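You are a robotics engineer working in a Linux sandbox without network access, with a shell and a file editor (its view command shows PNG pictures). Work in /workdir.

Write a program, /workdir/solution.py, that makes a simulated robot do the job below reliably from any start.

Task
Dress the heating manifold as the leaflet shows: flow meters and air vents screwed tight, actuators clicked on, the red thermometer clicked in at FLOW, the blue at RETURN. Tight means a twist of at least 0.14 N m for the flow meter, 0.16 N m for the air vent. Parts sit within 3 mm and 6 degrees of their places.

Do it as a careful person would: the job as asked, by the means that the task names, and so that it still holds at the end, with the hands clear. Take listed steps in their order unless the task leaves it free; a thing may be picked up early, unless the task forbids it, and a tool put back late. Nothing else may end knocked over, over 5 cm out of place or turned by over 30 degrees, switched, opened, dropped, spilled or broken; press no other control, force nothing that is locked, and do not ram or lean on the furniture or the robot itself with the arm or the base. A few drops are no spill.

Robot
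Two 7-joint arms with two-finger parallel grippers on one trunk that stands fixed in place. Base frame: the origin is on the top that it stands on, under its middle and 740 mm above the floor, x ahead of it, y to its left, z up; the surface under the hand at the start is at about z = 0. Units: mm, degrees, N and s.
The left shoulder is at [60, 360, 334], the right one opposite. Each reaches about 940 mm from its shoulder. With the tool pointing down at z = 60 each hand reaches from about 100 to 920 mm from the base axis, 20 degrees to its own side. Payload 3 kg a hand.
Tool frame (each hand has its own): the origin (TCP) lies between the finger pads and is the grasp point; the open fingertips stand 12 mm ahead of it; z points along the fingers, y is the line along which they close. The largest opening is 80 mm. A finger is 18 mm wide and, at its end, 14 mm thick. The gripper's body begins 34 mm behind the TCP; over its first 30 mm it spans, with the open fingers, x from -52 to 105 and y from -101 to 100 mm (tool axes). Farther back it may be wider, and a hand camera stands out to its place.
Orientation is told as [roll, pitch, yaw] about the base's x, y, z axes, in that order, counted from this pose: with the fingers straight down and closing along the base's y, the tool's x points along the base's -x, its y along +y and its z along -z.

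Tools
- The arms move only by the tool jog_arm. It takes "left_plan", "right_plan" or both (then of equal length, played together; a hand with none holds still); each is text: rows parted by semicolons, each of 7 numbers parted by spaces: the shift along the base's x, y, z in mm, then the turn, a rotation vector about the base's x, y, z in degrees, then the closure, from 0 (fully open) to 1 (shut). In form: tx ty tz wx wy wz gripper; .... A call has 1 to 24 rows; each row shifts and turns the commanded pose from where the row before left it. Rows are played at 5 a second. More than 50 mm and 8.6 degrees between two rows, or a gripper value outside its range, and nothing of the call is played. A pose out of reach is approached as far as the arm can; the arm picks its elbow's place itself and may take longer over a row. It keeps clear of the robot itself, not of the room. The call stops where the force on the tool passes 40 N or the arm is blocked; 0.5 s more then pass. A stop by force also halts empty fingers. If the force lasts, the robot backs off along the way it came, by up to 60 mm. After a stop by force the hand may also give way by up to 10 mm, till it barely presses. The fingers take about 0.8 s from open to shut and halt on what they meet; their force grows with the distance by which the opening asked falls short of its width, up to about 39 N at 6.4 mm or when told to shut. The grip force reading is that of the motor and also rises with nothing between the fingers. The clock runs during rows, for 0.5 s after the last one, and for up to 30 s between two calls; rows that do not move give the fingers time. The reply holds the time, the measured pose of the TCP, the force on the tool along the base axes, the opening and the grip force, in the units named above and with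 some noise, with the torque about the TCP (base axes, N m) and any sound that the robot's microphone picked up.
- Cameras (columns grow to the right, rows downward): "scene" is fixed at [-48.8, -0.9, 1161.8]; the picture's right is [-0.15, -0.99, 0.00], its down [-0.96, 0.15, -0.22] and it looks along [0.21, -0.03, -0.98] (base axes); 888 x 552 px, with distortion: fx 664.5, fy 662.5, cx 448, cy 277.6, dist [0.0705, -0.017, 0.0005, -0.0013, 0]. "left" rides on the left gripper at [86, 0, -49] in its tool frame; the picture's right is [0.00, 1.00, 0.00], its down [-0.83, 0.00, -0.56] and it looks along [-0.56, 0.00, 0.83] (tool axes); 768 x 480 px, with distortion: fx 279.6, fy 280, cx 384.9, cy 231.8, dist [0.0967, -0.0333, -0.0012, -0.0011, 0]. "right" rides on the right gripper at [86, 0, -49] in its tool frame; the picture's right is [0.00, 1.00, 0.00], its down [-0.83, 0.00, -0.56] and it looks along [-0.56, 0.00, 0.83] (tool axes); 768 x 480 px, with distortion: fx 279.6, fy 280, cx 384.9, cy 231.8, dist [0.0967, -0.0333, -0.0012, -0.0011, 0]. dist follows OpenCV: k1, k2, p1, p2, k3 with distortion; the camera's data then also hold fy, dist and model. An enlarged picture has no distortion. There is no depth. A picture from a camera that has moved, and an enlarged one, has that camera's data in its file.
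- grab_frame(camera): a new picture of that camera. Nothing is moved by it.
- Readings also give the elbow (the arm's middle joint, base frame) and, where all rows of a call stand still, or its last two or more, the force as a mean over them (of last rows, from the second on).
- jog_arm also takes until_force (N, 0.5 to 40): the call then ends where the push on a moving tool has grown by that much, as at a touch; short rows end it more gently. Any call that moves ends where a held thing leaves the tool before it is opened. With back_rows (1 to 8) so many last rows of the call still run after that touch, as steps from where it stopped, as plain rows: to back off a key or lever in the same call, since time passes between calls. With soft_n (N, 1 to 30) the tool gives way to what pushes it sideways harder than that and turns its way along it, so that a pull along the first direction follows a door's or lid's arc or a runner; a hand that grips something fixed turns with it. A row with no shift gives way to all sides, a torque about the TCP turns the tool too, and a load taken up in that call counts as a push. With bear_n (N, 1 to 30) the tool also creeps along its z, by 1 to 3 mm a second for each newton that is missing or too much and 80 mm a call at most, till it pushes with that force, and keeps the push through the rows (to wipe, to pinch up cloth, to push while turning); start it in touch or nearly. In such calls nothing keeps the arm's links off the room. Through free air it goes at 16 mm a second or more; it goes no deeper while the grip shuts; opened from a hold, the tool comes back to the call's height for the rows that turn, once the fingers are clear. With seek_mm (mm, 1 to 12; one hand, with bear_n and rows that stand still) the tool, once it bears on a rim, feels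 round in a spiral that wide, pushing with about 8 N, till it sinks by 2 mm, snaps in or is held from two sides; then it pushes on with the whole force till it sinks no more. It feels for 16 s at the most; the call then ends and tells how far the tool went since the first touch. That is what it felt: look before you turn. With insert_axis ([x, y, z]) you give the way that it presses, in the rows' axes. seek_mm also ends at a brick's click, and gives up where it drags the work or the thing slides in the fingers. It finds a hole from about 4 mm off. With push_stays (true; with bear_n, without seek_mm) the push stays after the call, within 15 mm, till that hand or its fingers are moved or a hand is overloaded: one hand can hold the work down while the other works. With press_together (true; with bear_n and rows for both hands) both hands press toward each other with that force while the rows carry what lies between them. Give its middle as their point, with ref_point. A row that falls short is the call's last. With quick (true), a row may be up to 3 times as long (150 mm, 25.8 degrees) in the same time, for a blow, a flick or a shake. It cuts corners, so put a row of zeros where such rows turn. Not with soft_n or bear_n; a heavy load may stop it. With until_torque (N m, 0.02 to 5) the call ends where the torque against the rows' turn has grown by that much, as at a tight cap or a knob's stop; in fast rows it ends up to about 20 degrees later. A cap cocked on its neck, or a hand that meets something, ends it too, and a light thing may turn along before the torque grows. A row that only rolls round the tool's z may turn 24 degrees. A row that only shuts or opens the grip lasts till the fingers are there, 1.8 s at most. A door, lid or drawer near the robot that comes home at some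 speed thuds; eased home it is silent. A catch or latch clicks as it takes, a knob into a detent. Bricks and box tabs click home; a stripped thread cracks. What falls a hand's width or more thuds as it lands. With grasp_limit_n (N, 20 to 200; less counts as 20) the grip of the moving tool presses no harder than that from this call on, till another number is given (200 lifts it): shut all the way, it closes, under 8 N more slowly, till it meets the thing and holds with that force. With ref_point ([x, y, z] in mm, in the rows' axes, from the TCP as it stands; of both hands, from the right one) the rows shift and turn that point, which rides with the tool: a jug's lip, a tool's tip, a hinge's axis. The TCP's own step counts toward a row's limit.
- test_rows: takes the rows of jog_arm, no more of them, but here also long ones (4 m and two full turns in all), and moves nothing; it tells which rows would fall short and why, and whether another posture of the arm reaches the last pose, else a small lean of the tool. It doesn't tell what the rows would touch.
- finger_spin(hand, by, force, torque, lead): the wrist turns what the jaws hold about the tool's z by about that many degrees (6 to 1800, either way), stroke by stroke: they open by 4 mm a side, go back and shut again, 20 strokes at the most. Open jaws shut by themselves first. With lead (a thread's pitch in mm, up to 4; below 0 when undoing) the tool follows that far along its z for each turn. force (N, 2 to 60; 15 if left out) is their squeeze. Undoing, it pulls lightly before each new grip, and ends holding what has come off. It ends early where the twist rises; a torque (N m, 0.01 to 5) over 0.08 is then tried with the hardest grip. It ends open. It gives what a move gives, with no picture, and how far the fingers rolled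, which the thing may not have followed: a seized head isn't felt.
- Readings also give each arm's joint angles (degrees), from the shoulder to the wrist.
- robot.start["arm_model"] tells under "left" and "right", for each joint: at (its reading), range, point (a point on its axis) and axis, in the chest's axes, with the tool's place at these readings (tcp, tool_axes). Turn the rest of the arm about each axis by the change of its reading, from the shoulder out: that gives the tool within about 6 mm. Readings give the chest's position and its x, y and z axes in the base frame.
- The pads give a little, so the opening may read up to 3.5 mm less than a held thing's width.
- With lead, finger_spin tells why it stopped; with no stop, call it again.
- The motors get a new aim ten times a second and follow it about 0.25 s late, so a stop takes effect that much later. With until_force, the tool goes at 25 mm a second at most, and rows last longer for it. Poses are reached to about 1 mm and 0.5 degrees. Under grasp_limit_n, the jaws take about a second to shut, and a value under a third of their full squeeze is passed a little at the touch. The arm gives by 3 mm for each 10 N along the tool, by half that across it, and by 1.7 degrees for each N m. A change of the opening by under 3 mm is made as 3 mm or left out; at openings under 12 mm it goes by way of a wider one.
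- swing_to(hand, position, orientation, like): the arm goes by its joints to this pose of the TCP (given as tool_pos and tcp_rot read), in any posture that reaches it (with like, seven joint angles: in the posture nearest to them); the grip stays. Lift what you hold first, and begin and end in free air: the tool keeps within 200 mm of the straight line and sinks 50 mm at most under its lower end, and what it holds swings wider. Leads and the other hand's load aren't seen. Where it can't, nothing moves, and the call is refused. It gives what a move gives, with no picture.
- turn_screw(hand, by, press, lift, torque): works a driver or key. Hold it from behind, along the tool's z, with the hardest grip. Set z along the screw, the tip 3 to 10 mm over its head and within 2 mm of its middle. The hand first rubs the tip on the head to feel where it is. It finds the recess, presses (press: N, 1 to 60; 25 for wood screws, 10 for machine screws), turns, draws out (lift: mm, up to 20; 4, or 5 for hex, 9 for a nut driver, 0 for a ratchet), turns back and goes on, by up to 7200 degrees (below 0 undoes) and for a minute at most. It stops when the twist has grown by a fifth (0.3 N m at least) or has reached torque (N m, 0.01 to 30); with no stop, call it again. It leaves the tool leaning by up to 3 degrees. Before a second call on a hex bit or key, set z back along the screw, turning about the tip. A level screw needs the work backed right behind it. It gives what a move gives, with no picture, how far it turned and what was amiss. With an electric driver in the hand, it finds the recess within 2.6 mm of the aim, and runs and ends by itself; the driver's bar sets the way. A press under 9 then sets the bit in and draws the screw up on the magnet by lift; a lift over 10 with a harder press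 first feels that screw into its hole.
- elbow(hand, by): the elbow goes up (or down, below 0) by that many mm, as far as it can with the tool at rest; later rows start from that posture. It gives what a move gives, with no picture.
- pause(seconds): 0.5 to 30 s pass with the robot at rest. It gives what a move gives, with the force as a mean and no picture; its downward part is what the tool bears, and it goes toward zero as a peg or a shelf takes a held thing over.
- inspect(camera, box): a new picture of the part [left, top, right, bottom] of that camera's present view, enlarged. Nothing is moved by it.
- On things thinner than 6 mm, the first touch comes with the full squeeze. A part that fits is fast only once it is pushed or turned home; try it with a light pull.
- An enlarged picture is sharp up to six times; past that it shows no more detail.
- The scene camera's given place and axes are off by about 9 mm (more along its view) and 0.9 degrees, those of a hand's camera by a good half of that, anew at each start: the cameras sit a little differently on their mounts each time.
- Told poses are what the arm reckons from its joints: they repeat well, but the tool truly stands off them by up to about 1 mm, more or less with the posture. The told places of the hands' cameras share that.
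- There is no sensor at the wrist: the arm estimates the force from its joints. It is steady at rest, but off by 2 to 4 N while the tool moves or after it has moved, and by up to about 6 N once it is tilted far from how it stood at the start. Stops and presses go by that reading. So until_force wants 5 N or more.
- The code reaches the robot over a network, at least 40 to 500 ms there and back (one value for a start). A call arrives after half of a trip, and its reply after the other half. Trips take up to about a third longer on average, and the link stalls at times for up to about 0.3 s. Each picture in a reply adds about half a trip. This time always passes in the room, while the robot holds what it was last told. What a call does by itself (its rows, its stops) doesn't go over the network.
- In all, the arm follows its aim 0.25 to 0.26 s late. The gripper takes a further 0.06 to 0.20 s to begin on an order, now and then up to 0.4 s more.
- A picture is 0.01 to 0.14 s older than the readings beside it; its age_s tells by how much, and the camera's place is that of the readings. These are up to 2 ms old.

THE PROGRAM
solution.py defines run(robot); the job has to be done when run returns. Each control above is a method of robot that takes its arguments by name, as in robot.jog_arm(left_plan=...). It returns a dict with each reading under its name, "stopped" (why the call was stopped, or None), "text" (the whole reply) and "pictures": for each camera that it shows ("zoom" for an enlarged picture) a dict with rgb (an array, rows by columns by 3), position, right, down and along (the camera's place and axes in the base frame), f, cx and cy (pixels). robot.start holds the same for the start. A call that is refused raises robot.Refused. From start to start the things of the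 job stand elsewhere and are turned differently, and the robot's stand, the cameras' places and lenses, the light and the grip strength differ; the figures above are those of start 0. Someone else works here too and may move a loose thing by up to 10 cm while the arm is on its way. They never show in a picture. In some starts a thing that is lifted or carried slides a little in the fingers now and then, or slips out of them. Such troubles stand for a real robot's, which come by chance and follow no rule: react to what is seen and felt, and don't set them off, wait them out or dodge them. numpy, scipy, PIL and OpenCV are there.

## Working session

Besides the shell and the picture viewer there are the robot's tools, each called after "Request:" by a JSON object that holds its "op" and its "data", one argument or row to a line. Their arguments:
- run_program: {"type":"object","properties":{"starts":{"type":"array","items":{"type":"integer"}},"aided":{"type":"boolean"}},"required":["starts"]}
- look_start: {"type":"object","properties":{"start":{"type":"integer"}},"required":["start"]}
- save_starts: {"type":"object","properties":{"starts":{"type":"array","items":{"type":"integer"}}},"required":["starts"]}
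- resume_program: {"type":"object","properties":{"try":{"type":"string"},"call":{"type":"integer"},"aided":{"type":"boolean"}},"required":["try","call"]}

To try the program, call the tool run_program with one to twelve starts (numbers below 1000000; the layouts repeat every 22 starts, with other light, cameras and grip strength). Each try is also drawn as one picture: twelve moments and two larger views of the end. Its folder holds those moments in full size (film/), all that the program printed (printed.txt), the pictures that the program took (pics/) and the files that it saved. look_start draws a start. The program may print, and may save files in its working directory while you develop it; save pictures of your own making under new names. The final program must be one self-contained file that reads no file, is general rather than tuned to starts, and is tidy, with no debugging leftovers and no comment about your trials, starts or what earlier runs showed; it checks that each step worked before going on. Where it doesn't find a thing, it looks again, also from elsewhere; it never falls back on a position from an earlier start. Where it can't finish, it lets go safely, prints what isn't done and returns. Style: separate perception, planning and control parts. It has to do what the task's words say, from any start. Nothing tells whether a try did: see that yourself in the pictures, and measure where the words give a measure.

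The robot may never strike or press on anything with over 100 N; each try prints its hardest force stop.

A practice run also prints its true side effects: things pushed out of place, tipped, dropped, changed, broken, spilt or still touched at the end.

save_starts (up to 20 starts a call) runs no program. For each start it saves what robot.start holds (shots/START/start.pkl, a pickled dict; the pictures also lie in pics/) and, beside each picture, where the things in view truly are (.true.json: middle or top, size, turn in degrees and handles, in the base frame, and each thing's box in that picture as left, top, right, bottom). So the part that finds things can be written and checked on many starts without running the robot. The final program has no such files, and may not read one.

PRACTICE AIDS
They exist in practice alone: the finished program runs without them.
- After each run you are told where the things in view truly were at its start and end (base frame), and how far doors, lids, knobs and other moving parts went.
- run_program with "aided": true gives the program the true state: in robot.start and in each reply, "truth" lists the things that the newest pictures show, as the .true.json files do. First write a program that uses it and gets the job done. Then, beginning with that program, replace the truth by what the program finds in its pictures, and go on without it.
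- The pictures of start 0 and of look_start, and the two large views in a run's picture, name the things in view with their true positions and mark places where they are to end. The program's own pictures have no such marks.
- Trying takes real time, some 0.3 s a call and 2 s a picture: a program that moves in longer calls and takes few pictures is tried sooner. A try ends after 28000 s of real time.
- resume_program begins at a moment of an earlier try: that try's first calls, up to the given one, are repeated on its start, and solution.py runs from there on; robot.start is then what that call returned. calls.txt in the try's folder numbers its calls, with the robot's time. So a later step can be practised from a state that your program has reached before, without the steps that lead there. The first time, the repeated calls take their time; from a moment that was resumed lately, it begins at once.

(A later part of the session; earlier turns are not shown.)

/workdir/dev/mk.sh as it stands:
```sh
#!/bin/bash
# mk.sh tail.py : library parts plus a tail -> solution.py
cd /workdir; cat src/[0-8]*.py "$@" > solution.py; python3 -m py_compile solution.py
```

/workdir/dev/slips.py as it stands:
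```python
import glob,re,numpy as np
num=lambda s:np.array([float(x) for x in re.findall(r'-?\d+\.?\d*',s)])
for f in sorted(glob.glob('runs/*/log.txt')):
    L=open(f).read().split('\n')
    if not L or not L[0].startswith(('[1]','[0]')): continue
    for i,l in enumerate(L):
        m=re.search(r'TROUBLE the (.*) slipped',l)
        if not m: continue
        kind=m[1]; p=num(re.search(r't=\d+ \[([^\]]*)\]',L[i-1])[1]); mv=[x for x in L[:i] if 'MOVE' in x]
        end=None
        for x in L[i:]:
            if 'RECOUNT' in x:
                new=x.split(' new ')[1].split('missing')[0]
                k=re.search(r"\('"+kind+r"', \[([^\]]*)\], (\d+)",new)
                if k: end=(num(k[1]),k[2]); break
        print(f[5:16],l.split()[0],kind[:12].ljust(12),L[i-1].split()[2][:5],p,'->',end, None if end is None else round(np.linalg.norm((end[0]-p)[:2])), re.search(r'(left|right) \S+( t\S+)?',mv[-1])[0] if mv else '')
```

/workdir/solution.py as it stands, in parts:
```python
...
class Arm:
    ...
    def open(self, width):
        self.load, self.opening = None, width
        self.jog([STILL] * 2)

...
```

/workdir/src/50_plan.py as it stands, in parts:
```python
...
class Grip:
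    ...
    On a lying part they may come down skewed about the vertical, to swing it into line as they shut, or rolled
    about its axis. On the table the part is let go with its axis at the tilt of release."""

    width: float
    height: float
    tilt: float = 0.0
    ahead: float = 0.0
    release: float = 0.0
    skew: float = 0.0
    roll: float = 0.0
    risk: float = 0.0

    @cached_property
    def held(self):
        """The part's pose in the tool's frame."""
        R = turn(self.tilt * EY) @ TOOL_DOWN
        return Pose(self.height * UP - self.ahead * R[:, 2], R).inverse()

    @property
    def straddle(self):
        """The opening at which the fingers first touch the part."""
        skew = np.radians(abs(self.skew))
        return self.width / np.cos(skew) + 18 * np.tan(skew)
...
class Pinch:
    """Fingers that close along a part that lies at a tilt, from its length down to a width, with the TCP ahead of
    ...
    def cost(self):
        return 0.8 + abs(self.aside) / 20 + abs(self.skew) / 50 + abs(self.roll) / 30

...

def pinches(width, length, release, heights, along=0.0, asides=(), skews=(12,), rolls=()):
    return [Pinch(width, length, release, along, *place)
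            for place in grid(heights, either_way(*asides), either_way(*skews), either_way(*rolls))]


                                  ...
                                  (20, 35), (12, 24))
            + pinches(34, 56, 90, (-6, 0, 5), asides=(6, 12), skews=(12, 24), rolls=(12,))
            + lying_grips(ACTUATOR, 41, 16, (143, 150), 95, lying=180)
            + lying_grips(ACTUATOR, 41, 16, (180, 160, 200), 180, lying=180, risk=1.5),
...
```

```bash
cd /workdir && dev/L 051_start62 742 756 200; echo; dev/L 051_start63 720 733 200; echo; dev/L 051_start64 1043 1074 200; echo;  dev/L 051_start65 50 58 250; echo; dev/L 051_start65 950 970 250
```

```text
[742]   jog_arm r  t=1907 [285.6  34.9  80.8] F [ 0.  -0.7  2. ] w 47.3 q7 -59.2 T 0.24 
[743]   jog_arm r  t=1909 [285.4  34.9 137.8] F [0.1 2.  0.9] w 47.3 q7 -59.4 T -0.06 
[744]   locate_fitted adapter ring d=[ 0.2  0.  -0.4] ang=0.2 s=0.71
[744] MOVE adapter ring 2 left h14 t0 s0 r0 [ 172.8 -230.3    5.5] tilt 0 -> [285.7 -14.7  72. ] cost 0.8 0.7 cpu 148
[745]   swing_to r  t=1913 [526.1 -60.2 531.6] F [-0.4 -1.   1.8] w 47.3 q7 -74.8 T 0.1 
[746]   swing_to r  t=1915 [ 384.3 -330.4  915.2] F [-0.1 -3.1  1.3] w 47.3 q7 -89.8 T 0.35 
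[747]   jog_arm l  t=1917 [385.5 388.9 915.7] F [-2.9  2.   2.5] w 46.8 q7 -88.9 T -0.1 
[748]   swing_to l  t=1920 [ 373.1 -212.7  256.5] F [-1.3  0.3  1.4] w 46.8 q7 -42.0 T 0.08 
[749]   swing_to l  t=1921 [ 173.  -230.3   79. ] F [-1.3  0.7  0. ] w 46.8 q7 -30.8 T 0.05 
[750]   jog_arm l  t=1922 [ 172.6 -230.3   79.6] F [-1.   0.1  0.2] w 46.8 q7 -30.9 T -0.05 
[751]   locate_resting adapter ring d=[-1.2  0.3  0. ] ang=0.0 s=0.79
[752]   jog_arm l  t=1925 [ 171.7 -229.9   71.1] F [-2.4 -0.2  0.9] w 46.8 q7 -30.5 T 0.22 
[753] * jog_arm l {'until_force': 14} t=1928 [ 171.4 -229.9   14.2] F [-0.6 -0.4  0.6] w 46.8 q7 -28.6 T 0.12 
[754] * jog_arm l {'grasp_limit_n': 200} t=1930 [ 171.5 -229.9   14.3] F [-0.5 -0.4  0.6] w 0.0 q7 -28.7 T 0.12 
[754] TROUBLE the fingers did not close on the adapter ring
[755]   jog_arm l  t=1932 [ 171.5 -229.9   14.2] F [-0.5 -0.4  0.6] w 46.8 q7 -28.7 T 0.12 
[756]   jog_arm l  t=1933 [ 171.5 -230.2   79.5] F [-3.2  1.9 -0.1] w 46.8 q7 -30.4 T -0.08 

[720] * jog_arm l {'bear_n': 8} t=1763 [285.9 -15.   79.8] F [-1.   1.1  6.8] w 31.9 q7 26.2 T 0.02 
[721]   jog_arm l  t=1765 [285.9 -14.9  79.8] F [ 1.  -0.9  0.4] w 46.8 q7 26.0 T 0.02 
[722]   jog_arm l  t=1766 [285.3 -15.1 138.2] F [-0.5 -1.7 -0.2] w 46.8 q7 20.1 T -0.03 
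[723]   locate_fitted adapter ring d=[ 0.1 -0.3 -0.1] ang=0.3 s=0.69
[723] MOVE adapter ring 3 left h14 t0 s0 r0 [151.3 -98.8   5.5] tilt 0 -> [285.1 -64.7  72. ] cost 2.2 0.7 cpu 135
[724]   jog_arm l  t=1768 [285.4 -15.1 138.1] F [-0.6 -1.8 -0.3] w 46.8 q7 20.1 T -0.04 
[725]   swing_to l  t=1770 [285.6 -15.  200.5] F [ 0.5  0.3 -0.3] w 46.8 q7 16.2 T -0.04 
[726]   swing_to l  t=1773 [231.9 -53.1 113.1] F [ 0.5 -0.2 -1. ] w 46.8 q7 -101.9 T 0.01 
[727]   swing_to l  t=1776 [151.7 -98.8  79.1] F [0.2 0.2 0.4] w 46.8 q7 -199.1 T -0.05 
[728]   jog_arm l  t=1778 [151.6 -98.8  79.1] F [0.1 0.  0.3] w 46.8 q7 -199.0 T -0.05 
[729]   locate_resting adapter ring d=[1.2 0.1 0. ] ang=0.0 s=0.77
[730]   jog_arm l  t=1779 [152.7 -98.4  70.7] F [-0.1 -0.1  0.5] w 46.8 q7 -197.9 T 0.11 
[731] * jog_arm l {'until_force': 14} t=1782 [152.8 -98.7  13.5] F [-0.1 -0.1 -0.3] w 46.8 q7 -190.3 T -0.05 
[732] * jog_arm l {'grasp_limit_n': 200} t=1784 [152.8 -98.7  13.5] F [ 0.1 -0.1 -0.3] w 0.0 q7 -190.2 T -0.05 
[732] TROUBLE the fingers did not close on the adapter ring
[733]   jog_arm l  t=1786 [152.8 -98.7  13.5] F [ 0.1 -0.1 -0.3] w 46.8 q7 -190.2 T -0.04 

[1043]   locate_fitted actuator d=[-0.3 -0.2 -0.9] ang=0.1 s=0.77
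[1043] MOVE actuator ~ right pinch5.0 [ 339.2 -361.2   20.5] tilt 90 -> [ 480.  -450.    20.5] cost 0.4 0.4 cpu 187
[1044]   swing_to l  t=2546 [467.4 337.7 853.3] F [ 0.2 -0.3  1.2] w 55.4 q7 -83.0 T 0.17 
[1045]   swing_to l  t=2548 [386.5 387.3 915.2] F [ 1.8  0.3 -0.3] w 55.4 q7 -88.9 T 0.09 
[1046]   jog_arm r  t=2550 [ 385.1 -332.   915.3] F [-4.   2.5  0.7] w 69.9 q7 -89.9 T -0.2 
[1047]   swing_to r  t=2554 [ 390.9 -364.9  126.5] F [0.6 1.6 0.1] w 69.9 q7 9.6 T -0.08 
[1048]   swing_to r  t=2555 [ 338.4 -361.1   90. ] F [0.7 1.7 0.9] w 69.9 q7 17.4 T 0.07 
[1049]   jog_arm r  t=2556 [ 338.8 -361.    90.5] F [0.6 1.8 1. ] w 69.9 q7 17.4 T 0.03 
[1050]   locate_resting actuator d=[0.3 0.1 0. ] ang=1.6 s=0.78
[1051]   jog_arm r  t=2559 [ 338.9 -361.1   82.5] F [0.8 2.2 2.6] w 69.9 q7 17.1 T 0.05 
[1052] * jog_arm r {'until_force': 14} t=2562 [ 339.4 -361.1   25.3] F [ 1.5  2.3 -0.9] w 69.9 q7 9.5 T 0.14 
[1053] * jog_arm r {'grasp_limit_n': 200} t=2564 [ 339.2 -361.    24.9] F [ 1.5  2.4 -0.9] w 35.5 q7 9.5 T 0.13 
[1054] * jog_arm r {'until_force': 22} t=2568 [ 339.3 -361.    90.6] F [ 0.7  1.5 -0.7] w 35.4 q7 18.1 T -0.02 
[1055]   swing_to r  t=2570 [ 340.6 -361.2  200. ] F [ 1.6  3.1 -1.2] w 35.4 q7 28.0 T 0.06 
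[1056]   swing_to r  t=2572 [ 442.9 -462.5  121.9] F [ 0.  -0.2 -0.9] w 35.4 q7 -24.5 T 0.08 
[1057]   swing_to r  t=2574 [ 480.2 -450.4   90.6] F [ 0.4  0.6 -1.3] w 35.4 q7 -41.3 T -0.01 
[1058]   jog_arm r  t=2575 [ 480.  -450.6   90.7] F [ 0.5  0.5 -1.2] w 35.4 q7 -41.3 T -0.02 
[1059]   jog_arm r  t=2577 [ 479.6 -449.7   50.8] F [-0.3 -0.1 -1.8] w 35.4 q7 -34.2 T 0.04 
[1060] * jog_arm r {'until_force': 12} t=2579 [ 479.8 -450.2   25.3] F [0.3 1.2 0.4] w 35.4 q7 -29.9 T -0.05 stopped in row 2 (right hand): the force on the tool changed by as much as was asked
[1061]   jog_arm r  t=2581 [ 479.8 -450.2   25.2] F [ 0.3  1.2 -0.1] w 70.3 q7 -29.9 T -0.05 
[1062]   jog_arm r  t=2582 [ 479.6 -450.    89.9] F [ 0.6 -0.3  0.7] w 70.3 q7 -41.1 T -0.06 
[1063]   locate_resting actuator d=[-3.1  2.1  0. ] ang=1.8 s=0.12
[1063]   locate_resting actuator d=[ 0.2 -1.8  0. ] ang=1.3 s=0.52
[1063] MOVE actuator ^ right h35 t70 s0 r0 [ 454.4 -433.8   20.5] tilt 90 -> [330.  150.   26.5] cost 1.1 0.3 cpu 194
[1064]   jog_arm r  t=2592 [ 479.7 -449.8   89.8] F [ 0.6 -0.4  0.7] w 55.2 q7 -41.1 T -0.05 
[1065]   swing_to r  t=2593 [ 486.  -416.2   86.1] F [ 0.1  0.4 -0.1] w 55.2 q7 -53.0 T 0.04 
[1066]   swing_to r  t=2595 [ 503.8 -397.1   90.7] F [ 0.5  1.3 -0.3] w 55.2 q7 -65.4 T 0.0 
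[1067]   swing_to r  t=2597 [ 521.2 -395.8   97.1] F [-0.1 -0.1 -0.3] w 55.2 q7 -76.0 T -0.03 
[1068]   swing_to r  t=2599 [ 526.7 -410.7  102.1] F [-0.1  1.5 -0.7] w 55.2 q7 -88.4 T -0.08 
[1069]   swing_to r  t=2600 [ 512.8 -430.1  100.1] F [-0.6  1.6  1.9] w 55.2 q7 -101.5 T 0.01 
[1070]   swing_to r  t=2602 [ 479.1 -439.3   93.1] F [0.6 1.9 0.5] w 55.2 q7 -113.6 T -0.07 
[1071]   swing_to r  t=2604 [ 446.2 -433.3   86. ] F [0.1 1.1 0.7] w 55.2 q7 -120.4 T -0.08 
[1072]   jog_arm r  t=2605 [ 445.7 -433.1   85.8] F [0.5 1.2 1. ] w 55.2 q7 -120.4 T -0.12 
[1073]   locate_resting actuator d=[ 6.1 -7.2  0. ] ang=1.0 s=0.10
[1073] TROUBLE the actuator is not where it was expected
[1074]   swing_to r  t=2608 [ 510.  -428.8  115. ] F [-1.5  3.1 -0.2] w 55.2 q7 -84.6 T -0.16 

[50] CALIB 0.83 [-3.   4.7 -5.5]
[50] CALIB 0.87 [-0.9  2.9 -4.2]
[50] RECOUNT gone [] new 20 missing [] cpu 86
[50] MOVE adapter ring ^ left h9.5 t0 s0 r0 [ 170.3 -249.     5.5] tilt 0 -> [480.  450.    5.5] cost 1.9 0.0 cpu 88
[51]   swing_to r  t=82 [ 385.7 -331.7  915.4] F [ 0.7  2.8 -2.6] w 80.1 q7 -89.7 T -0.07 
[52]   jog_arm l  t=84 [385.6 388.7 915.2] F [-0.1  0.3  1.8] w 41.1 q7 -89.2 T -0.13 
[53]   swing_to l  t=87 [ 375.2 -226.3  258.4] F [1.6 1.7 1.1] w 41.1 q7 -49.0 T -0.21 
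[54] TROUBLE swing_to was refused: it found no way there; nothing moved
[54]   swing_to l  t=88 [ 276.3 -251.6  166.4] F [1.8 1.1 1. ] w 41.1 q7 -43.6 T 0.04 
[55] TROUBLE swing_to was refused: it found no way there; nothing moved
[55]   jog_arm l  t=90 [ 172.1 -248.7   79.8] F [2.4 0.3 1.2] w 41.1 q7 -37.8 T -0.01 
[56]   jog_arm l  t=91 [ 172.2 -248.7   79.9] F [2.4 0.4 1.2] w 41.1 q7 -37.8 T -0.01 
[57]   jog_arm l  t=92 [ 171.9 -248.7   79.9] F [2.5 0.1 1.4] w 41.1 q7 -38.2 T 0.1 
[57] TROUBLE the left arm does not get to its place
[58]   swing_to l  t=94 [ 232.7 -160.2  214.9] F [1.8 1.4 1.4] w 41.1 q7 -55.5 T -0.1 

[950] * jog_arm l {'bear_n': 16, 'soft_n': 4} t=2000 [ 286.  -165.2  104.9] F [ 1.6  3.2 15.3] w 40.2 q7 -29.0 T -0.14 
[951] * jog_arm l {'bear_n': 24, 'soft_n': 4} t=2002 [ 285.3 -164.9  104.1] F [ 0.9  3.7 24.6] w 40.2 q7 -28.8 T -0.2 heard: snap
[952]   jog_arm l  t=2004 [ 285.3 -164.9  104. ] F [3.8 0.7 0.4] w 55.2 q7 -28.7 T -0.19 
[953]   jog_arm l  t=2005 [ 284.3 -163.   151.4] F [ 3.1 -0.3  1.3] w 55.2 q7 -28.4 T 0.03 
[954]   locate_fitted actuator d=[-0.1 -0.2 -1.3] ang=0.8 s=0.77
[954] MOVE actuator ^ right h35 t63 s0 r0 [ 455.2 -491.3   20.5] tilt 90 -> [380.  200.   26.5] cost 0.8 0.3 cpu 189
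[955]   swing_to l  t=2014 [465.6 339.3 855.1] F [2.4 0.2 2.7] w 55.2 q7 -83.1 T -0.09 
[956]   swing_to l  t=2016 [385.2 387.7 915.8] F [2.3 1.8 1.7] w 55.2 q7 -89.3 T -0.28 
[957]   jog_arm r  t=2017 [ 385.2 -331.7  915.2] F [ 0.4  2.5 -1.4] w 54.9 q7 -90.1 T -0.1 
[958]   swing_to r  t=2019 [ 639.2 -370.2  532.5] F [-0.9  2.5 -2.2] w 54.9 q7 -112.2 T -0.09 
[959]   swing_to r  t=2020 [ 610.7 -448.6  292.4] F [ 0.2  2.8 -1.9] w 54.9 q7 -124.4 T 0.08 
[960]   swing_to r  t=2022 [ 446.4 -493.7   85.5] F [-0.9  0.2 -1.6] w 54.9 q7 -134.9 T 0.07 
[961]   jog_arm r  t=2023 [ 446.9 -493.4   85.9] F [-0.6  1.1 -1.6] w 54.9 q7 -134.4 T 0.05 
[962]   locate_resting actuator d=[-0.2  0.6  0. ] ang=0.1 s=0.78
[963]   jog_arm r  t=2024 [ 446.4 -493.    77.6] F [-0.3  0.5 -0.6] w 54.9 q7 -137.5 T 0.14 
[964] * jog_arm r {'until_force': 14} t=2027 [ 447.3 -492.8   20.6] F [-0.2  2.1 -0.3] w 54.9 q7 -152.6 T 0.04 
[965] * jog_arm r {'grasp_limit_n': 200} t=2029 [ 447.2 -492.7   20.6] F [-0.2  2.2  0. ] w 39.9 q7 -152.6 T 0.02 
[966] * jog_arm r {'until_force': 22} t=2032 [ 447.  -493.    85.5] F [ 0.4  1.4 -3.6] w 39.9 q7 -134.4 T 0.08 
[967] * swing_to r  t=2034 [ 502.9 -486.2  209.7] F [-0.7  0.8 -2.2] w 30.0 q7 -90.1 T 0.05 heard: thud | stopped (right hand): the held thing left the tool
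[967] TROUBLE the right arm stopped on its way
[968]   swing_to r  t=2036 [ 446.7 -493.4   85.5] F [ 1.2  0.6 -1.7] w 0.0 q7 -134.4 T 0.09 
[968] TROUBLE the actuator slipped out of the fingers
[969]   jog_arm r  t=2038 [ 446.6 -493.3   85.4] F [ 1.2  0.5 -1.6] w 55.2 q7 -134.4 T 0.11 
[970]   swing_to r  t=2041 [ 499.2 -471.3  154.6] F [ 1.4  1.6 -1.8] w 55.2 q7 -27.9 T -0.02 
```

```bash
cd /workdir && grep -n "class Pinch" -A40 /tmp/src_v5/50_plan.py; grep -n "Pinch(" /tmp/src_v5/50_plan.py; grep -h -A22 "MOVE actuator.*pinch" runs/0[34]*/log.txt | grep "MOVE\|grasp_limit\|locate_resting\|TROUBLE the\|until_force': 12" | cut -c1-170 | head -50; dev/L 051_start67 1171 1190 170
```

```text
52:class Pinch:
53-    """Fingers that close along a part that lies at a tilt, from one opening down to a width, with the TCP ahead of
54-    the part's middle and above it. A leaning thermometer rises onto its rim between them."""
55-
56-    width: float
57-    straddle: float
58-    along: float
59-    above: float
60-    release: float
61-    cost = 0.8
62-
63-    def taking(self, kind, pose):
64-        if abs(angle_between(pose.axis, UP) - self.release) > 15:
65-            return []
66-        heading = heading_of(pose.axis)
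67-        tcp = kind.middle(pose) + self.along * direction(heading) + self.above * UP
68-        return [Pose(tcp, turn((heading + side + skew) * UP) @ turn(lean * EY) @ TOOL_DOWN)
69-                for side, skew, lean in grid([90, -90], [0, 12, -12], [*span(24, 6), 35, 45, 55])]
70-
71-    def leaving(self, kind, taken, spot, heading):
72-        goal = kind.resting(spot, heading, self.release)
73-        return goal, [tool for tool in self.taking(kind, goal) if np.allclose(
74-            turn(-heading * UP) @ tool.R, turn(-heading_of(taken[0].axis) * UP) @ taken[1].R, atol=0.01)]
75-
76-
77-class Hook:
78-    """The tip of the lower one of two wide open fingers, set into a standing ring or collar to draw it over the table."""
79-
80-    straddle, cost = 78, 0.0
81-
82-    @cached_property
83-    def sets(self):
84-        """Poses of the tool, from the middle of the part's top, in which the tip goes well into the bore."""
85-        tips, tools = np.vstack([solid.surface(1) for solid in fingers(80)[::4]]), []
86-        for pitch, roll in grid((-30, -20, 0, 20, 35, 48), (-32, -20, -8, 8, 20, 32)):
87-            R = turn(pitch * EY) @ turn(roll * EX) @ TOOL_DOWN
88-            points = np.float32(tips @ R.T)
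89-            for rim in points[:, 2].min() + np.arange(8, 4, -0.5):
90-                middle, radius = cv2.minEnclosingCircle(points[points[:, 2] < rim, :2])
91-                if radius < 11.2:
92-                    tools.append(Pose(-np.r_[middle, rim], R))
140:                    *cross_grips(METER, 24, 11, (20, 40), (12,)), Pinch(54, 58, 0, 4, 96.7), Pinch(54, 58, 0, 9, 96.7)],
141:            VENT: [*cross_grips(VENT, 32, 28, (20, 40), (12, 24)), Pinch(54, 56, 0, 2, 90), Pinch(54, 56, 0, 9, 90)],
142:            ACTUATOR: [*cross_grips(ACTUATOR, 41, 26, (20, 35), (12, 24)), Pinch(34, 56, 0, -6, 90),
145:            COLLAR: [*cross_grips(COLLAR, 34, 8, (), (15,)), Pinch(16, 22, 0, 5, 90), Pinch(16, 22, 0, 18, 90)],
146:            RING: [*cross_grips(RING, 33, 5.5, (), (15,)), Pinch(11, 18, 0, 5, 90), Pinch(11, 18, 0, 18, 90)],
148:                      *(Pinch(14, 70, 22, above, 48.4) for above in (24.5, 27)),
149:                      *lying_grips(kind, 40, 25, (155,), 100, lying=180), Pinch(14, 24, 9, 18, 90)] for kind in DIALS}}
[956] MOVE actuator ~ right pinch-6 [ 584.5 -404.2   20.5] tilt 90 -> [ 480.  -500.    20.5] cost 0.0 0.2 cpu 157
[964]   locate_resting actuator d=[-0.8  0.1  0. ] ang=0.2 s=0.86
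[967] * jog_arm r {'grasp_limit_n': 200} t=2201 [ 583.5 -404.2   14.6] F [-0.2 -0.6  2.6] w 52.6 q7 -81.5 T -0.05 
[972] * jog_arm r {'until_force': 12} t=2214 [ 479.4 -499.9   14.5] F [-1.1 -1.4  4.1] w 52.6 q7 69.9 T -0.01 stopped in row 2 (right hand): the force on the tool changed
[975]   locate_resting actuator d=[-1.5 -4.7  0. ] ang=0.3 s=0.66
[975] MOVE actuator ^ right h35 t70 s0 r0 [ 478.5 -504.7   20.5] tilt 90 -> [330.  150.   26.5] cost 0.4 0.3 cpu 165
[1056] MOVE actuator ~ right pinch-6 [ 517.2 -225.2   20.5] tilt 90 -> [ 480.  -300.    20.5] cost 0.1 0.2 cpu 167
[1064]   locate_resting actuator d=[0.3 0.4 0. ] ang=0.1 s=0.81
[1067] * jog_arm r {'grasp_limit_n': 200} t=2199 [ 517.5 -224.4   14.6] F [ 0.1 -1.4  3. ] w 52.2 q7 -28.4 T 0.06 
[1072] * jog_arm r {'until_force': 12} t=2208 [ 480.  -300.1   14.5] F [ 0.4 -2.7  1.3] w 52.2 q7 -56.3 T -0.03 stopped in row 2 (right hand): the force on the tool chang
[1075]   locate_resting actuator d=[-1.2 -2.2  0. ] ang=1.0 s=0.80
[1075] MOVE actuator ^ right h35 t70 s0 r0 [ 478.8 -302.2   20.5] tilt 90 -> [ 480.  -300.    26.5] cost 0.2 0.3 cpu 168
[1171]   locate_fitted actuator d=[ 0.1  0.2 -1.5] ang=0.2 s=0.79
[1171] MOVE actuator ~ right pinch5.0 [ 502.8 -400.    20.5] tilt 90 -> [ 480.  -500.    20.5] cost 0.1 0.2 cpu 223
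[1172]   swing_to l  t=2423 [499.3 -54.1 450.7] F [ 0.5  2.5 -0.6] w 55.2 q7 -48.0 T 0.06 
[1173]   swing_to l  t=2425 [383.9 387.9 915.3] F [0.9 3.2 0.3] w 55.2 q7 -89.5 T -0.08 
[1174]   jog_arm r  t=2427 [ 385.5 -331.5  915.3] F [-2.7 -2.1 -0.7] w 69.8 q7 -89.9 T 0.41 
[1175]   swing_to r  t=2428 [ 588.6 -368.6  496.4] F [-2.1 -0.1 -1.6] w 69.8 q7 -76.5 T 0.15 
[1176]   swing_to r  t=2430 [ 501.8 -400.2  199.6] F [ 0.1  1.9 -1. ] w 69.8 q7 -66.5 T 0.04 
[1177]   swing_to r  t=2431 [ 502.3 -400.2   90.5] F [-0.1  0.7  1. ] w 69.8 q7 -60.1 T 0.0 
[1178]   jog_arm r  t=2432 [ 502.7 -400.1   90.9] F [-0.3  0.5  0. ] w 69.8 q7 -60.2 T 0.02 
[1179]   locate_resting actuator d=[0.2 0.6 0. ] ang=0.7 s=0.84
[1180]   jog_arm r  t=2434 [ 502.8 -399.3   82.7] F [-0.6  0.1 -0.2] w 69.8 q7 -59.5 T 0.18 
[1181] * jog_arm r {'until_force': 14} t=2437 [ 502.7 -399.1   25.8] F [-0.4  1.2  0.6] w 69.8 q7 -55.3 T 0.16 
[1182] * jog_arm r {'grasp_limit_n': 200} t=2438 [ 502.7 -399.1   25.6] F [-0.4  1.7  0.8] w 35.0 q7 -55.3 T 0.17 
[1183] * jog_arm r {'until_force': 22} t=2442 [ 502.6 -399.4   90.5] F [-0.5  0.3 -1.4] w 34.8 q7 -60.0 T 0.01 
[1184]   swing_to r  t=2443 [ 479.8 -500.1   89.9] F [-1.   0.9 -0.9] w 34.8 q7 -90.4 T 0.0 
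[1185]   jog_arm r  t=2444 [ 480.1 -500.2   90.8] F [ 0.   0.8 -1.2] w 34.8 q7 -91.0 T -0.05 
[1186]   jog_arm r  t=2446 [ 480.1 -499.9   50.9] F [-0.8  0.6 -1.3] w 34.8 q7 -86.1 T 0.01 
[1187] * jog_arm r {'until_force': 12} t=2448 [ 479.6 -500.1   24.9] F [-0.4  0.7  0.8] w 34.8 q7 -83.5 T 0.16 
[1188]   jog_arm r  t=2449 [ 479.6 -500.1   24.9] F [-0.2  0.5  0.7] w 69.8 q7 -83.5 T 0.16 
[1189]   jog_arm r  t=2451 [ 479.7 -499.5   90.2] F [ 0.   1.  -1.3] w 69.8 q7 -90.6 T -0.05 
[1190]   locate_resting actuator d=[-7.2  2.6  0. ] ang=1.7 s=0.37
[1190]   locate_resting actuator d=[ 0.  -0.1  0. ] ang=0.1 s=0.83
[1190] MOVE actuator ^ right h35 t70 s0 r0 [ 455.7 -497.8   20.5] tilt 90 -> [330.  150.   26.5] cost 0.4 0.3 cpu 231
```

```bash
cd /workdir && python3 - <<'E'
import sys; sys.path.insert(0,'dev'); from sub import *
sub('src/50_plan.py','''    skew: float
    roll: float

    @property
    def straddle(self):
        return self.length''','''    skew: float
    roll: float
    risk: float

    @property
    def straddle(self):
        return self.length''')
sub('src/50_plan.py','return 0.8 + abs(self.aside) / 20','return self.risk + abs(self.aside) / 20')
sub('src/50_plan.py','''def pinches(width, length, release, heights, along=0.0, asides=(), skews=(12,), rolls=()):
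    return [Pinch(width, length, release, along, *place)''','''def pinches(width, length, release, heights, along=0.0, asides=(), skews=(12,), rolls=(), risk=0.8):
    return [Pinch(width, length, release, along, *place, risk)''')
sub('src/50_plan.py','''            + pinches(34, 56, 90, (-6, 0, 5), asides=(6, 12), skews=(12, 24), rolls=(12,))
''','''            + pinches(34, 56, 90, (-6,), asides=(6, 12), skews=(12, 24), rolls=(12,))
            + pinches(34, 56, 90, (0, 5), asides=(6, 12), skews=(12, 24), rolls=(12,), risk=1.5)
''')
E
sleep 420; cat /tmp/eval7b.txt; cat dev/cover.py
```

```text
0:  Rm^72 Rm Lm^72 Lm Rm~90 Rm^72 Rm Rm~-70s-20 Rm^72 Rm Lv Rv~90 Rv^70 Lv Lc Rc Rc(2.1,0.5) Lc^55 Lc LT LT Lr Lr(2.1,0.7) Rr^55 Rr Rr^55 Lr La Ra^70 Ra La^70 La Ra^70 La  [34 moves 43s max 5s]
1:  Rc^15(1.6,0.1) Lr^DRAG[-17.  30.](4.1,3.3) La^-25 Lr^-25 Lm Rm^72 Rm Lm^72 Lm Rm~P9 Rm^72 Lm Lv Lv Lc Rc Rc Rc^55(1.6,0.5) Lc LT LT Lr Rr^15 Lr Rr^55 Lr Rr^-15 Lr La Ra^35 La Ra^70 La Ra~P5 Ra^70 La  [36 moves 107s max 11s]
2:  Lv~P9 Rm^72 Rm Lm^72 Lm Rm^72 Lm Lm^72(1.7,0.4) Lm Lv Lv^70 Lv Rc Rc Lc(2.4,0.4) Lc^55 Lc LT LT Rr^25 Rr Rr^55 Rr Rr^25 Lr Rr^55 Lr Ra^70 Ra Ra^63 Ra La^70 La Ra~P5 Ra^70 La  [36 moves 61s max 7s]
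3:  Rm~P9 Lm Rm Rm Rm^72 Rm Lv^70 Lv Lv~110 Lv^70 Lv Lc Rc Rc Rc RT RT Rr Rr Rr^55 Rr Rr^55 Rr Ra Ra^70 Ra La^70 La Ra^70 Ra  [30 moves 27s max 6s]
4:  Lr^25 Lr^DRAG[ 18. -30.](3.6,3.3) Rr^55 Rm Lm Rm^72 Rm Lm^67 Lm Lv Lv Rc Rc Lc(1.9,0.4) Lc^25 Lc RT RT Rr Lr Lr Rr^ Lr Ra^70 Ra Ra^70 Ra La^70(1.9,0.4) La Ra~90 Ra^70 La  [32 moves 55s max 11s]
5:  Rm~P9 RT~P27 Lr^(1.8,0.1) Rm Lm^72 Rm Lm^72 Lm Rm^72 Rm Lv Lv~-70s-20 Rv^70 Lv Rc(1.6,0.5) Lc^55 Lc Rc^15 Rc Lc^55(2.0,0.3) Lc RT15 LT Rr Lr Rr Rr^55 Lr La La^70 La Ra^70r-15(1.6,0.3) Ra Ra~143 Ra^70 La  [36 moves 44s max 6s]
6:  Lv~90r12(1.6,0.2) Rm Rm^72 Lm Lm~-90 Rm^72 Lm Rm~90s-20 Lm^67 Lm Lv Lv^70 Lv Rc Rc Rc Lc(2.5,0.4) RT LT Rr Rr Rr^55 Lr Lr^25 Lr Ra Ra^70 Ra Ra^70 La Ra~P5 Ra^70 La  [33 moves 54s max 9s]
7:  Ra^70r15(3.0,0.5) Lm Rm^72 Rm Rm~90 Rm^72 Rm Lm~-90 Lm^72 Lm Lv~P9 Lv^70 Lv Rv~P9 Rv^70 Lv Rc Rc Rc Rc^45 Rc LT RT Rr Rr Rr^55 Lr Rr^55 Lr La Ra Ra^ La Ra^70 La  [35 moves 80s max 14s]
8:  Rm^72 Rm Rm^72 Rm Lm~-90 Lm^72 Lm Rm~110 Rm^72 Rm Lv Lv~-90 Lv^70 Lv Lc Rc Rc Lc^35 Lc LT LT15 Rr Lr Rr^25 Rr Lr^15 Lr La Ra^70 Ra La^70 La La^70r15 La  [34 moves 24s max 2s]
9:  Lr^-25 Lm Rm~90 Lm^72 Lm Rm~-90 Rm^72 Rm Lm~90s-20 Lm^72 Lm Lv Rv~-70s-20 Rv^63 Lv Rc Rc Lc(2.2,0.4) Lc^45 Lc LT LT Rr Lr Lr Lr^15 Lr Ra^15 Ra Ra^70 Ra Ra^70r-15 La Ra^70r-15 La  [35 moves 52s max 9s]
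10:  Rm~90s-20(1.7,0.2) Rv~P9 Lm Rm^72 Rm Lm^67 Lm Lm~P9 Lm^72 Lm Rv Lv^63 Lv Lc Rc Lc Rc(2.2,0.5) LT RT Rr Rr Lr Lr^55 Lr Ra La Ra^70 La La^70 La  [30 moves 30s max 6s]
11:  Rc^DRAG[45. 78.](3.2,2.1) Rv~90r12 Rm Rm^72 Rm Lm~-90 Lm^72 Lm Rm^72 Rm Rv^70 Rv Rv~P9 Rv^70 Rv Rc Lc^55 Lc Rc^15 Rc Lc^55 Lc LT RT Rr Lr Lr^-15 Lr Rr^55(1.7,0.4) Rr Ra Ra^70 Ra Ra^70 Ra Ra^70r15(2.0,0.4) Ra  [37 moves 50s max 12s]
12:  Lv~P9 Lm Rm Rm~-90 Rm^72 Lm Rm~-90 Rm^72 Rm Lv^70 Lv Rv~90s20 Rv^70 Lv Rc Rc Lc(2.0,0.4) Rc^25 Rc RT LT Rr Lr Lr(1.8,0.7) Rr^55(2.4,0.3) Lr La Ra^70 Ra Ra^70 La Ra~90 Ra^70 La  [34 moves 61s max 10s]
13:  Rm^ RT~P27 Lr^DRAG[-30.  52.](2.5,2.9) Rm Lm~-90 Lm^72 Lm Rm~90 Lm^72 Lm Rm~-90 Rm^72 Rm Lv Lv~-90r12 Lv^70 Lv Lc Rc Lc Rc(1.6,0.6) LT RT25 Lr Rr^55 Rr Rr^25 Lr Rr^15 Lr La Ra^70 Ra Ra^70r-15 La Ra~-90 Ra^70 La  [38 moves 70s max 9s]
14:  Rm Rm~130 Rm^72 Rm Rm~145 Rm^72 Rm Rm~145s-20 Rm^72 Rm Lv Lv Rc Lc Lc Rc^35 Rc RT LT Lr Lr(2.2,0.7) Rr^55 Lr Rr^55 Lr Ra Ra^70 Ra Ra~90 Ra^63 La Ra^70 La  [33 moves 73s max 13s]
15:  Rv~P9 Rm Lm^72 Lm Rm~-90 Lm^72 Lm Rm~P4 Rm^72 Lm Rv Rv^70 Lv Lc^55 Lc Lc^15 Lc Rc^-25 Rc Rc^15 Lc LT RT15 Rr Rr Lr(2.4,0.7) Rr^55 Rr La Ra~-90 Ra^70 Ra Ra^70r15(1.9,0.4) Ra La~90 La^70 La  [37 moves 58s max 8s]
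16:  Rm Lm~-90 Lm^72 Lm Lm~-90 Lm^72 Lm Lm~90s20 Lm^72 Lm Rv Lv Lc Lc Rc Lc^55 Lc LT RT Lr Lr Rr^55(1.9,0.7) Rr Rr^55(2.0,0.6) Rr La Ra^70 Ra Ra~-90 Ra^70 Ra La^70r-15(2.0,0.4) La  [33 moves 24s max 3s]
# cover.py KIND N : rolled parts, and whether there is a grip for them
exec(open('/workdir/dev/eval_plan.py').read().split("if __name__")[0])
from collections import Counter
KIND={'a':ACTUATOR,'v':VENT,'m':METER,'r':RING,'c':COLLAR,'t':RED_DIAL}
def setup(n,kind):
    w=world_of(f'/workdir/dev/worlds/{n}.pkl'); S=leaflet_steps(w.manifold); i=max(i for i,s in enumerate(S) if s.kind is kind)
    w.parts=[Part(s.kind,s.pose,True) for s in S[:i]]; return w,S[i]
def names(w):
    N=['stand']*3+['base']*8+['bars']*4+['bracket']*2+['board','rack','back wall','east wall','next','sheet','props']; return N
def rolled(w,kind,rng):
    F=w.furniture(); O=Obstacles(F); m=w.manifold
    while True:
        p=np.array([rng.uniform(200,590),m.pose.p[1]+rng.uniform(-520,450),0]); h=rng.uniform(0,360)
        def at(p,h): return kind.resting(m.ground(p),h,kind.tilts[0] if kind not in (RING,COLLAR) else 0)
        def free(P): return O.gap(load_points(kind,P.shifted(.6*UP)),far=1)>0
        if not free(at(p,h)): continue
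        far=rng.exponential(110 if kind in (ACTUATOR,VENT) else 70); way=direction(h+90) if kind in (ACTUATOR,VENT) else direction(rng.uniform(0,360)); lev=m.ground(p)[2]
        for d in np.arange(0,min(far,450),2):
            q=p+2*way
            if m.ground(q)[2]>lev or not free(at(q,h)):
                if rng.random()<.6:   # it pivots into line with what it met
                    for _ in range(25):
                        c=[(pp,hh) for hh in (h+3,h-3) for pp in [p+1.0*way] if free(at(pp,hh)) and m.ground(pp)[2]<=lev]
                        if not c: break
                        p,h=c[0]
                b=p-rng.choice([0,0,rng.uniform(0,15)])*way
                if free(at(b,h)): p=b
                break
            p=q; lev=m.ground(p)[2]
        if p[0]<-80: continue
        P=at(p,h); pts=load_points(kind,P.shifted(.6*UP)); D=[s.distance(pts).min() for s in F]; N=names(w)
        near=N[int(np.argmin(D))] if min(D)<40 else 'open'
        if lev==10: x=m.pose.local(p)[0]; near='between' if 16<x<74 else 'on board'
        return P,near
LAY=sorted(int(os.path.basename(f)[:-4]) for f in glob.glob('/workdir/dev/worlds/*.pkl'))
def trial(a):
    k,i=a; kind=KIND[k]; rng=np.random.default_rng(i); n=LAY[i%len(LAY)]; w,seat=setup(n,kind); P,near=rolled(w,kind,rng)
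    part=Part(kind,P); w.parts.append(part); t=time.time()
    s=0 if near=='open' and abs(P.p[1])<560 else Planner(w,seat).strain(part,P,3)
    return i,n,near,s,part.middle,heading_of(P.axis),w.manifold.pose.local(part.middle),time.time()-t
if __name__=='__main__':
    for k in sys.argv[1]:
        with Pool(2) as p: R=p.map(trial,[(k,i) for i in range(int(sys.argv[2]))],chunksize=4)
        tot=Counter(r[2] for r in R); bad=Counter(r[2] for r in R if r[3]==np.inf)
        print(KIND[k].name,'no grip: %d of %d'%(sum(bad.values()),len(R)),{n:f'{bad[n]}/{t}' for n,t in tot.most_common()},'max time %.1f'%max(r[-1] for r in R))
        pickle.dump(R,open(f'/tmp/cover_{k}.pkl','wb'))
        if len(sys.argv)>3:
            for r in sorted(R,key=lambda r:r[2]):
                if r[3]==np.inf: print('   ',r[0],r[1],r[2],r[4].round(),round(r[5]),'local',r[6].round()[:2])
```

```bash
cd /workdir && export OMP_NUM_THREADS=1 OPENBLAS_NUM_THREADS=1 && sleep 100; tail -5 /tmp/eval7b.txt; timeout 450 python3 dev/cover.py avm 300 list > /tmp/cover.txt 2>&1; cat /tmp/cover.txt; python3 dev/slips.py | tail -40
```

```text
17:  Rm^72 Rm Lm^72 Lm Rm~-90s-20 Rm^72 Lm Rm~P9 Rm^72 Lm Lv Rv~-90s40 Rv^70 Lv Rc Rc Lc^55 Lc Rc^55 Rc LT LT Rr Lr Rr^55 Lr Lr^-15 Lr Ra Ra Ra^70 La Ra^70r-15(1.7,0.1) La  [34 moves 44s max 6s]
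18:  Rm Rm~-90 Rm^72 Rm Rm~110s20 Rm^72 Rm Rm~130 Rm^72 Rm Lv~P9 Lv^70 Lv Lv~P9 Lv^70 Lv Lc Rc Lc Lc^55 Lc LT LT15 Rr Lr Lr Lr^15 Lr Ra La^70 La Ra~-90 Ra^70 Ra Ra~143 Ra^70 Ra  [37 moves 47s max 9s]
19:  Rm Rm Rm^72 Lm Rm~90 Lm^72 Lm Rv~110s-20 Lv^70 Lv Rv~-70 Lv^70 Lv Lc Rc Rc Rc LT RT Rr Lr Lr(2.2,0.7) Rr^55 Rr La La Ra^70 Ra Ra~-50s-20 Ra^70 Ra  [31 moves 29s max 5s]
20:  RT~P27 Lv~P9 Rm Rm~90 Rm^72 Lm Rm~-90 Rm^72 Rm Rm~P9 Rm^72 Rm Lv Lv^70 Lv Rc Lc Lc^45 Lc Rc^45 Rc LT RT45 Rr Lr Rr^55 Lr Rr^55 Lr Ra^70 Ra Ra^70 Ra Ra^70r-15 La Ra~P5 Ra^70 La  [38 moves 67s max 8s]
21:  Lm^72 Lm Rm~-90s-20 Rm^72 Rm Rm~-110 Lm^72 Lm Rm~P9 Rm^72 Rm Lv Lv Lc Rc Rc(1.6,0.5) Lc^15 Lc RT LT Rr Rr Lr(1.5,0.7) Rr^55 Lr Ra Ra^15 Ra Ra^63 La Ra^63 La  [32 moves 50s max 6s]
actuator no grip: 5 of 300 {'open': '0/180', 'board': '0/53', 'sheet': '0/35', 'back wall': '1/10', 'base': '3/8', 'rack': '0/6', 'stand': '0/3', 'next': '0/2', 'east wall': '0/1', 'on board': '0/1', 'props': '1/1'} max time 10.6
    217 19 back wall [714. 196.  20.] -91 local [429. 161.]
    8 8 base [151. 391.  20.] 115 local [-134.  356.]
    237 17 base [ 133. -435.   20.] 75 local [-152. -369.]
    245 3 base [ 146. -318.   20.] 120 local [-140. -453.]
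    220 0 props [ 655. -219.   20.] 2 local [ 370. -205.]
air vent no grip: 14 of 300 {'open': '0/178', 'board': '0/53', 'sheet': '3/33', 'rack': '1/10', 'back wall': '2/9', 'base': '3/6', 'stand': '0/3', 'between': '3/3', 'next': '0/2', 'props': '2/2', 'on board': '0/1'} max time 4.8
    84 18 back wall [720. 387.  16.] -90 local [434. 352.]
    217 19 back wall [719. 196.  16.] -88 local [434. 161.]
    8 8 base [146. 389.  16.] 115 local [-140.  354.]
    237 17 base [ 127. -434.   16.] 75 local [-158. -368.]
    245 3 base [ 143. -319.   16.] 117 local [-142. -454.]
    57 13 between [ 331. -201.   26.] 56 local [  45. -137.]
    202 4 between [ 337. -154.   26.] -72 local [ 53. -89.]
    269 5 between [ 318. -100.   26.] 90 local [ 33. -86.]
    220 0 props [ 658. -214.   16.] 2 local [ 373. -200.]
    260 18 props [645. 160.  16.] -108 local [360. 125.]
    211 13 rack [ 455. -124.   16.] -5 local [169. -60.]
    10 10 sheet [ 617. -160.   16.] -62 local [ 332. -295.]
    73 7 sheet [ 577. -334.   16.] 18 local [ 291. -269.]
    176 0 sheet [ 601. -289.   16.] -25 local [ 316. -275.]
flow meter no grip: 11 of 300 {'open': '0/180', 'board': '0/59', 'sheet': '1/36', 'rack': '0/9', 'props': '4/4', 'east wall': '0/3', 'base': '1/3', 'between': '3/3', 'next': '0/1', 'back wall': '1/1', 'stand': '1/1'} max time 2.3
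    106 18 back wall [ 725. -478.   11.] 83 local [ 439. -513.]
    34 12 base [108. 270.  11.] 87 local [-176.  336.]
    57 13 between [ 332. -208.   21.] 56 local [  46. -144.]
    202 4 between [315. -93.  21.] -87 local [ 31. -28.]
    269 5 between [347. -76.  21.] 87 local [ 62. -62.]
    73 7 props [ 627. -292.   11.] 12 local [ 342. -228.]
    208 10 props [613. 256.  11.] 75 local [329. 121.]
    280 16 props [654. 116.  11.] -83 local [369.  81.]
    287 1 props [550.  40.  11.] 2 local [314. 105.]
    99 11 sheet [565. 206.  11.] -164 local [280.  72.]
    116 6 stand [-38.  49.  11.] 54 local [-323.  113.]
035_start27 [62] air vent     jog_a [ 467.9 -206.4   81.1] -> (array([ 428., -213.,   27.]), '0') 40 left h28 t110
035_start27 [238] flow meter   jog_a [533.6 240.1  81.7] -> (array([490., 275.,  11.]), '97') 56 left h42 t72
035_start27 [293] flow meter   jog_a [475.6 285.3  81.3] -> (array([495., 284.,  11.]), '97') 19 right h42 t72
035_start27 [1089] red thermome l [386.   76.1 151.2] -> (array([452., 265.,  16.]), '180') 200 left h25 t60
035_start27 [1539] actuator     swing [ 448.  -239.2  184.4] -> (array([ 484., -229.,   26.]), '180') 37 left h35 t70
039_start44 [230] flow meter   jog_a [374.6 -65.2 168.9] -> None None left h44 t0
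039_start44 [282] flow meter   jog_a [376.  -62.9 169. ] -> None None left h44 t0
039_start44 [326] flow meter   jog_a [375.5 -64.5 168.3] -> None None left h44 t0
039_start44 [573] air vent     swing [ 462.5 -201.5  117. ] -> (array([ 465., -202.,   27.]), '0') 3 left h37 t0
039_start44 [619] air vent     swing [ 383.6 -228.7  131.9] -> None None left h37 t0
039_start44 [667] air vent     jog_a [ 375.3 -226.   158.2] -> None None left h37 t0
039_start44 [769] air vent     jog_a [ 371.4 -228.   131.3] -> None None left h37 t0
039_start50 [321] flow meter   jog_a [385.3 -65.1 171.2] -> (array([446., 205.,  11.]), '97') 277 right h44 t0
039_start50 [413] flow meter   swing [378.1 -63.4 155.1] -> (array([254., 105.,  11.]), '97') 209 right h44 t0
039_start50 [934] flow meter   jog_a [ 386.3 -156.2  138.7] -> (array([393., 206.,  11.]), '97') 362 right h44 t0
039_start50 [1100] flow meter   swing [450.9 136.5 121.4] -> (array([393., 206.,  11.]), '97') 90 left h44 t0
039_start50 [2396] adapter ring jog_a [ 216.9 -197.6   80.5] -> (array([ 210., -209.,    6.]), '0') 13 left h9.5 t-15
041_start44 [312] flow meter   swing [303.  268.6  80.9] -> (array([168., 233.,  11.]), '97') 140 right h42 t72
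041_start44 [739] adapter ring jog_a [483.6 300.5  39.7] -> (array([479., 301.,   6.]), '0') 5 left h9.5 t25
041_start54 [62] flow meter   swing [249.1 191.4 120.8] -> (array([187., 193.,  11.]), '97') 62 right h11 t110
044_start56 [351] air vent     swing [491.1 342.3  77.6] -> (array([439., 368.,  16.]), '90') 58 left h34 t70
044_start56 [810] actuator     jog_a [ 479.2 -499.2   75.4] -> (array([ 478., -508.,   26.]), '0') 9 right h38 t0
044_start58 [339] flow meter   swing [267.3 197.1 161.1] -> (array([254., 191.,  11.]), '97') 15 right h42 t72
044_start58 [839] actuator     swing [ 399.3 -376.4  177.4] -> (array([ 156., -422.,   20.]), '90') 248 right h38 t0
044_start59 [223] flow meter   swing [403.3 354.5  78.6] -> (array([300., 312.,  11.]), '97') 112 left h42 t72
044_start59 [241] flow meter   jog_a [302.2 329.5  59.8] -> (array([312., 324.,  11.]), '97') 11 left h42 t72
044_start59 [268] flow meter   swing [423.3 566.5  62.1] -> (array([365., 639.,  11.]), '97') 93 left h42 t72
044_start59 [299] flow meter   jog_a [441.4 561.7  49.1] -> (array([428., 549.,  11.]), '97') 18 left h42 t72
044_start59 [337] flow meter   swing [509.3 426.5 197. ] -> (array([468., 469.,  11.]), '97') 59 left h44 t0
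044_start59 [772] locking coll jog_a [480.  350.   55.9] -> (array([480., 349.,   8.]), '0') 1 left h20 t0
044_start59 [1021] actuator     jog_a [ 574.  -337.    85.4] -> None None right h35 t70
044_start60 [125] flow meter   jog_a [446.5 544.9  46.1] -> (array([430., 544.,  11.]), '97') 17 left h42 t72
044_start60 [214] flow meter   jog_a [475.2 236.7  40.6] -> (array([459., 240.,  11.]), '97') 17 left h46 t-90
044_start60 [668] adapter ring jog_a [ 180.  -200.3   78.4] -> (array([ 183., -201.,    6.]), '0') 3 left h14 t0
051_start63 [155] flow meter   swing [451.1 323.5  66.8] -> (array([455., 330.,  11.]), '97') 8 right h42 t72
051_start63 [358] air vent     jog_a [ 424.6 -339.6   83.9] -> (array([ 433., -280.,   16.]), '90') 60 left h34 t70
051_start64 [598] locking coll swing [488.9  52.9 127.8] -> (array([498.,  58.,   8.]), '0') 10 left h20 t0
051_start64 [615] locking coll jog_a [498.7  59.   84.7] -> (array([498.,  60.,   8.]), '0') 1 left h20 t0
051_start65 [256] flow meter   jog_a [448.1 129.6  50.5] -> (array([428., 101.,  11.]), '97') 35 right h46 t-90
051_start65 [968] actuator     r [ 446.7 -493.4   85.5] -> (array([ 593., -588.,   20.]), '90') 174 right h35 t63
```

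```bash
cd /workdir && dev/mk.sh dev/log.py dev/t_job.py && python3 -c "import ast;ast.parse(open('solution.py').read())"
```

```text
(no output)
```

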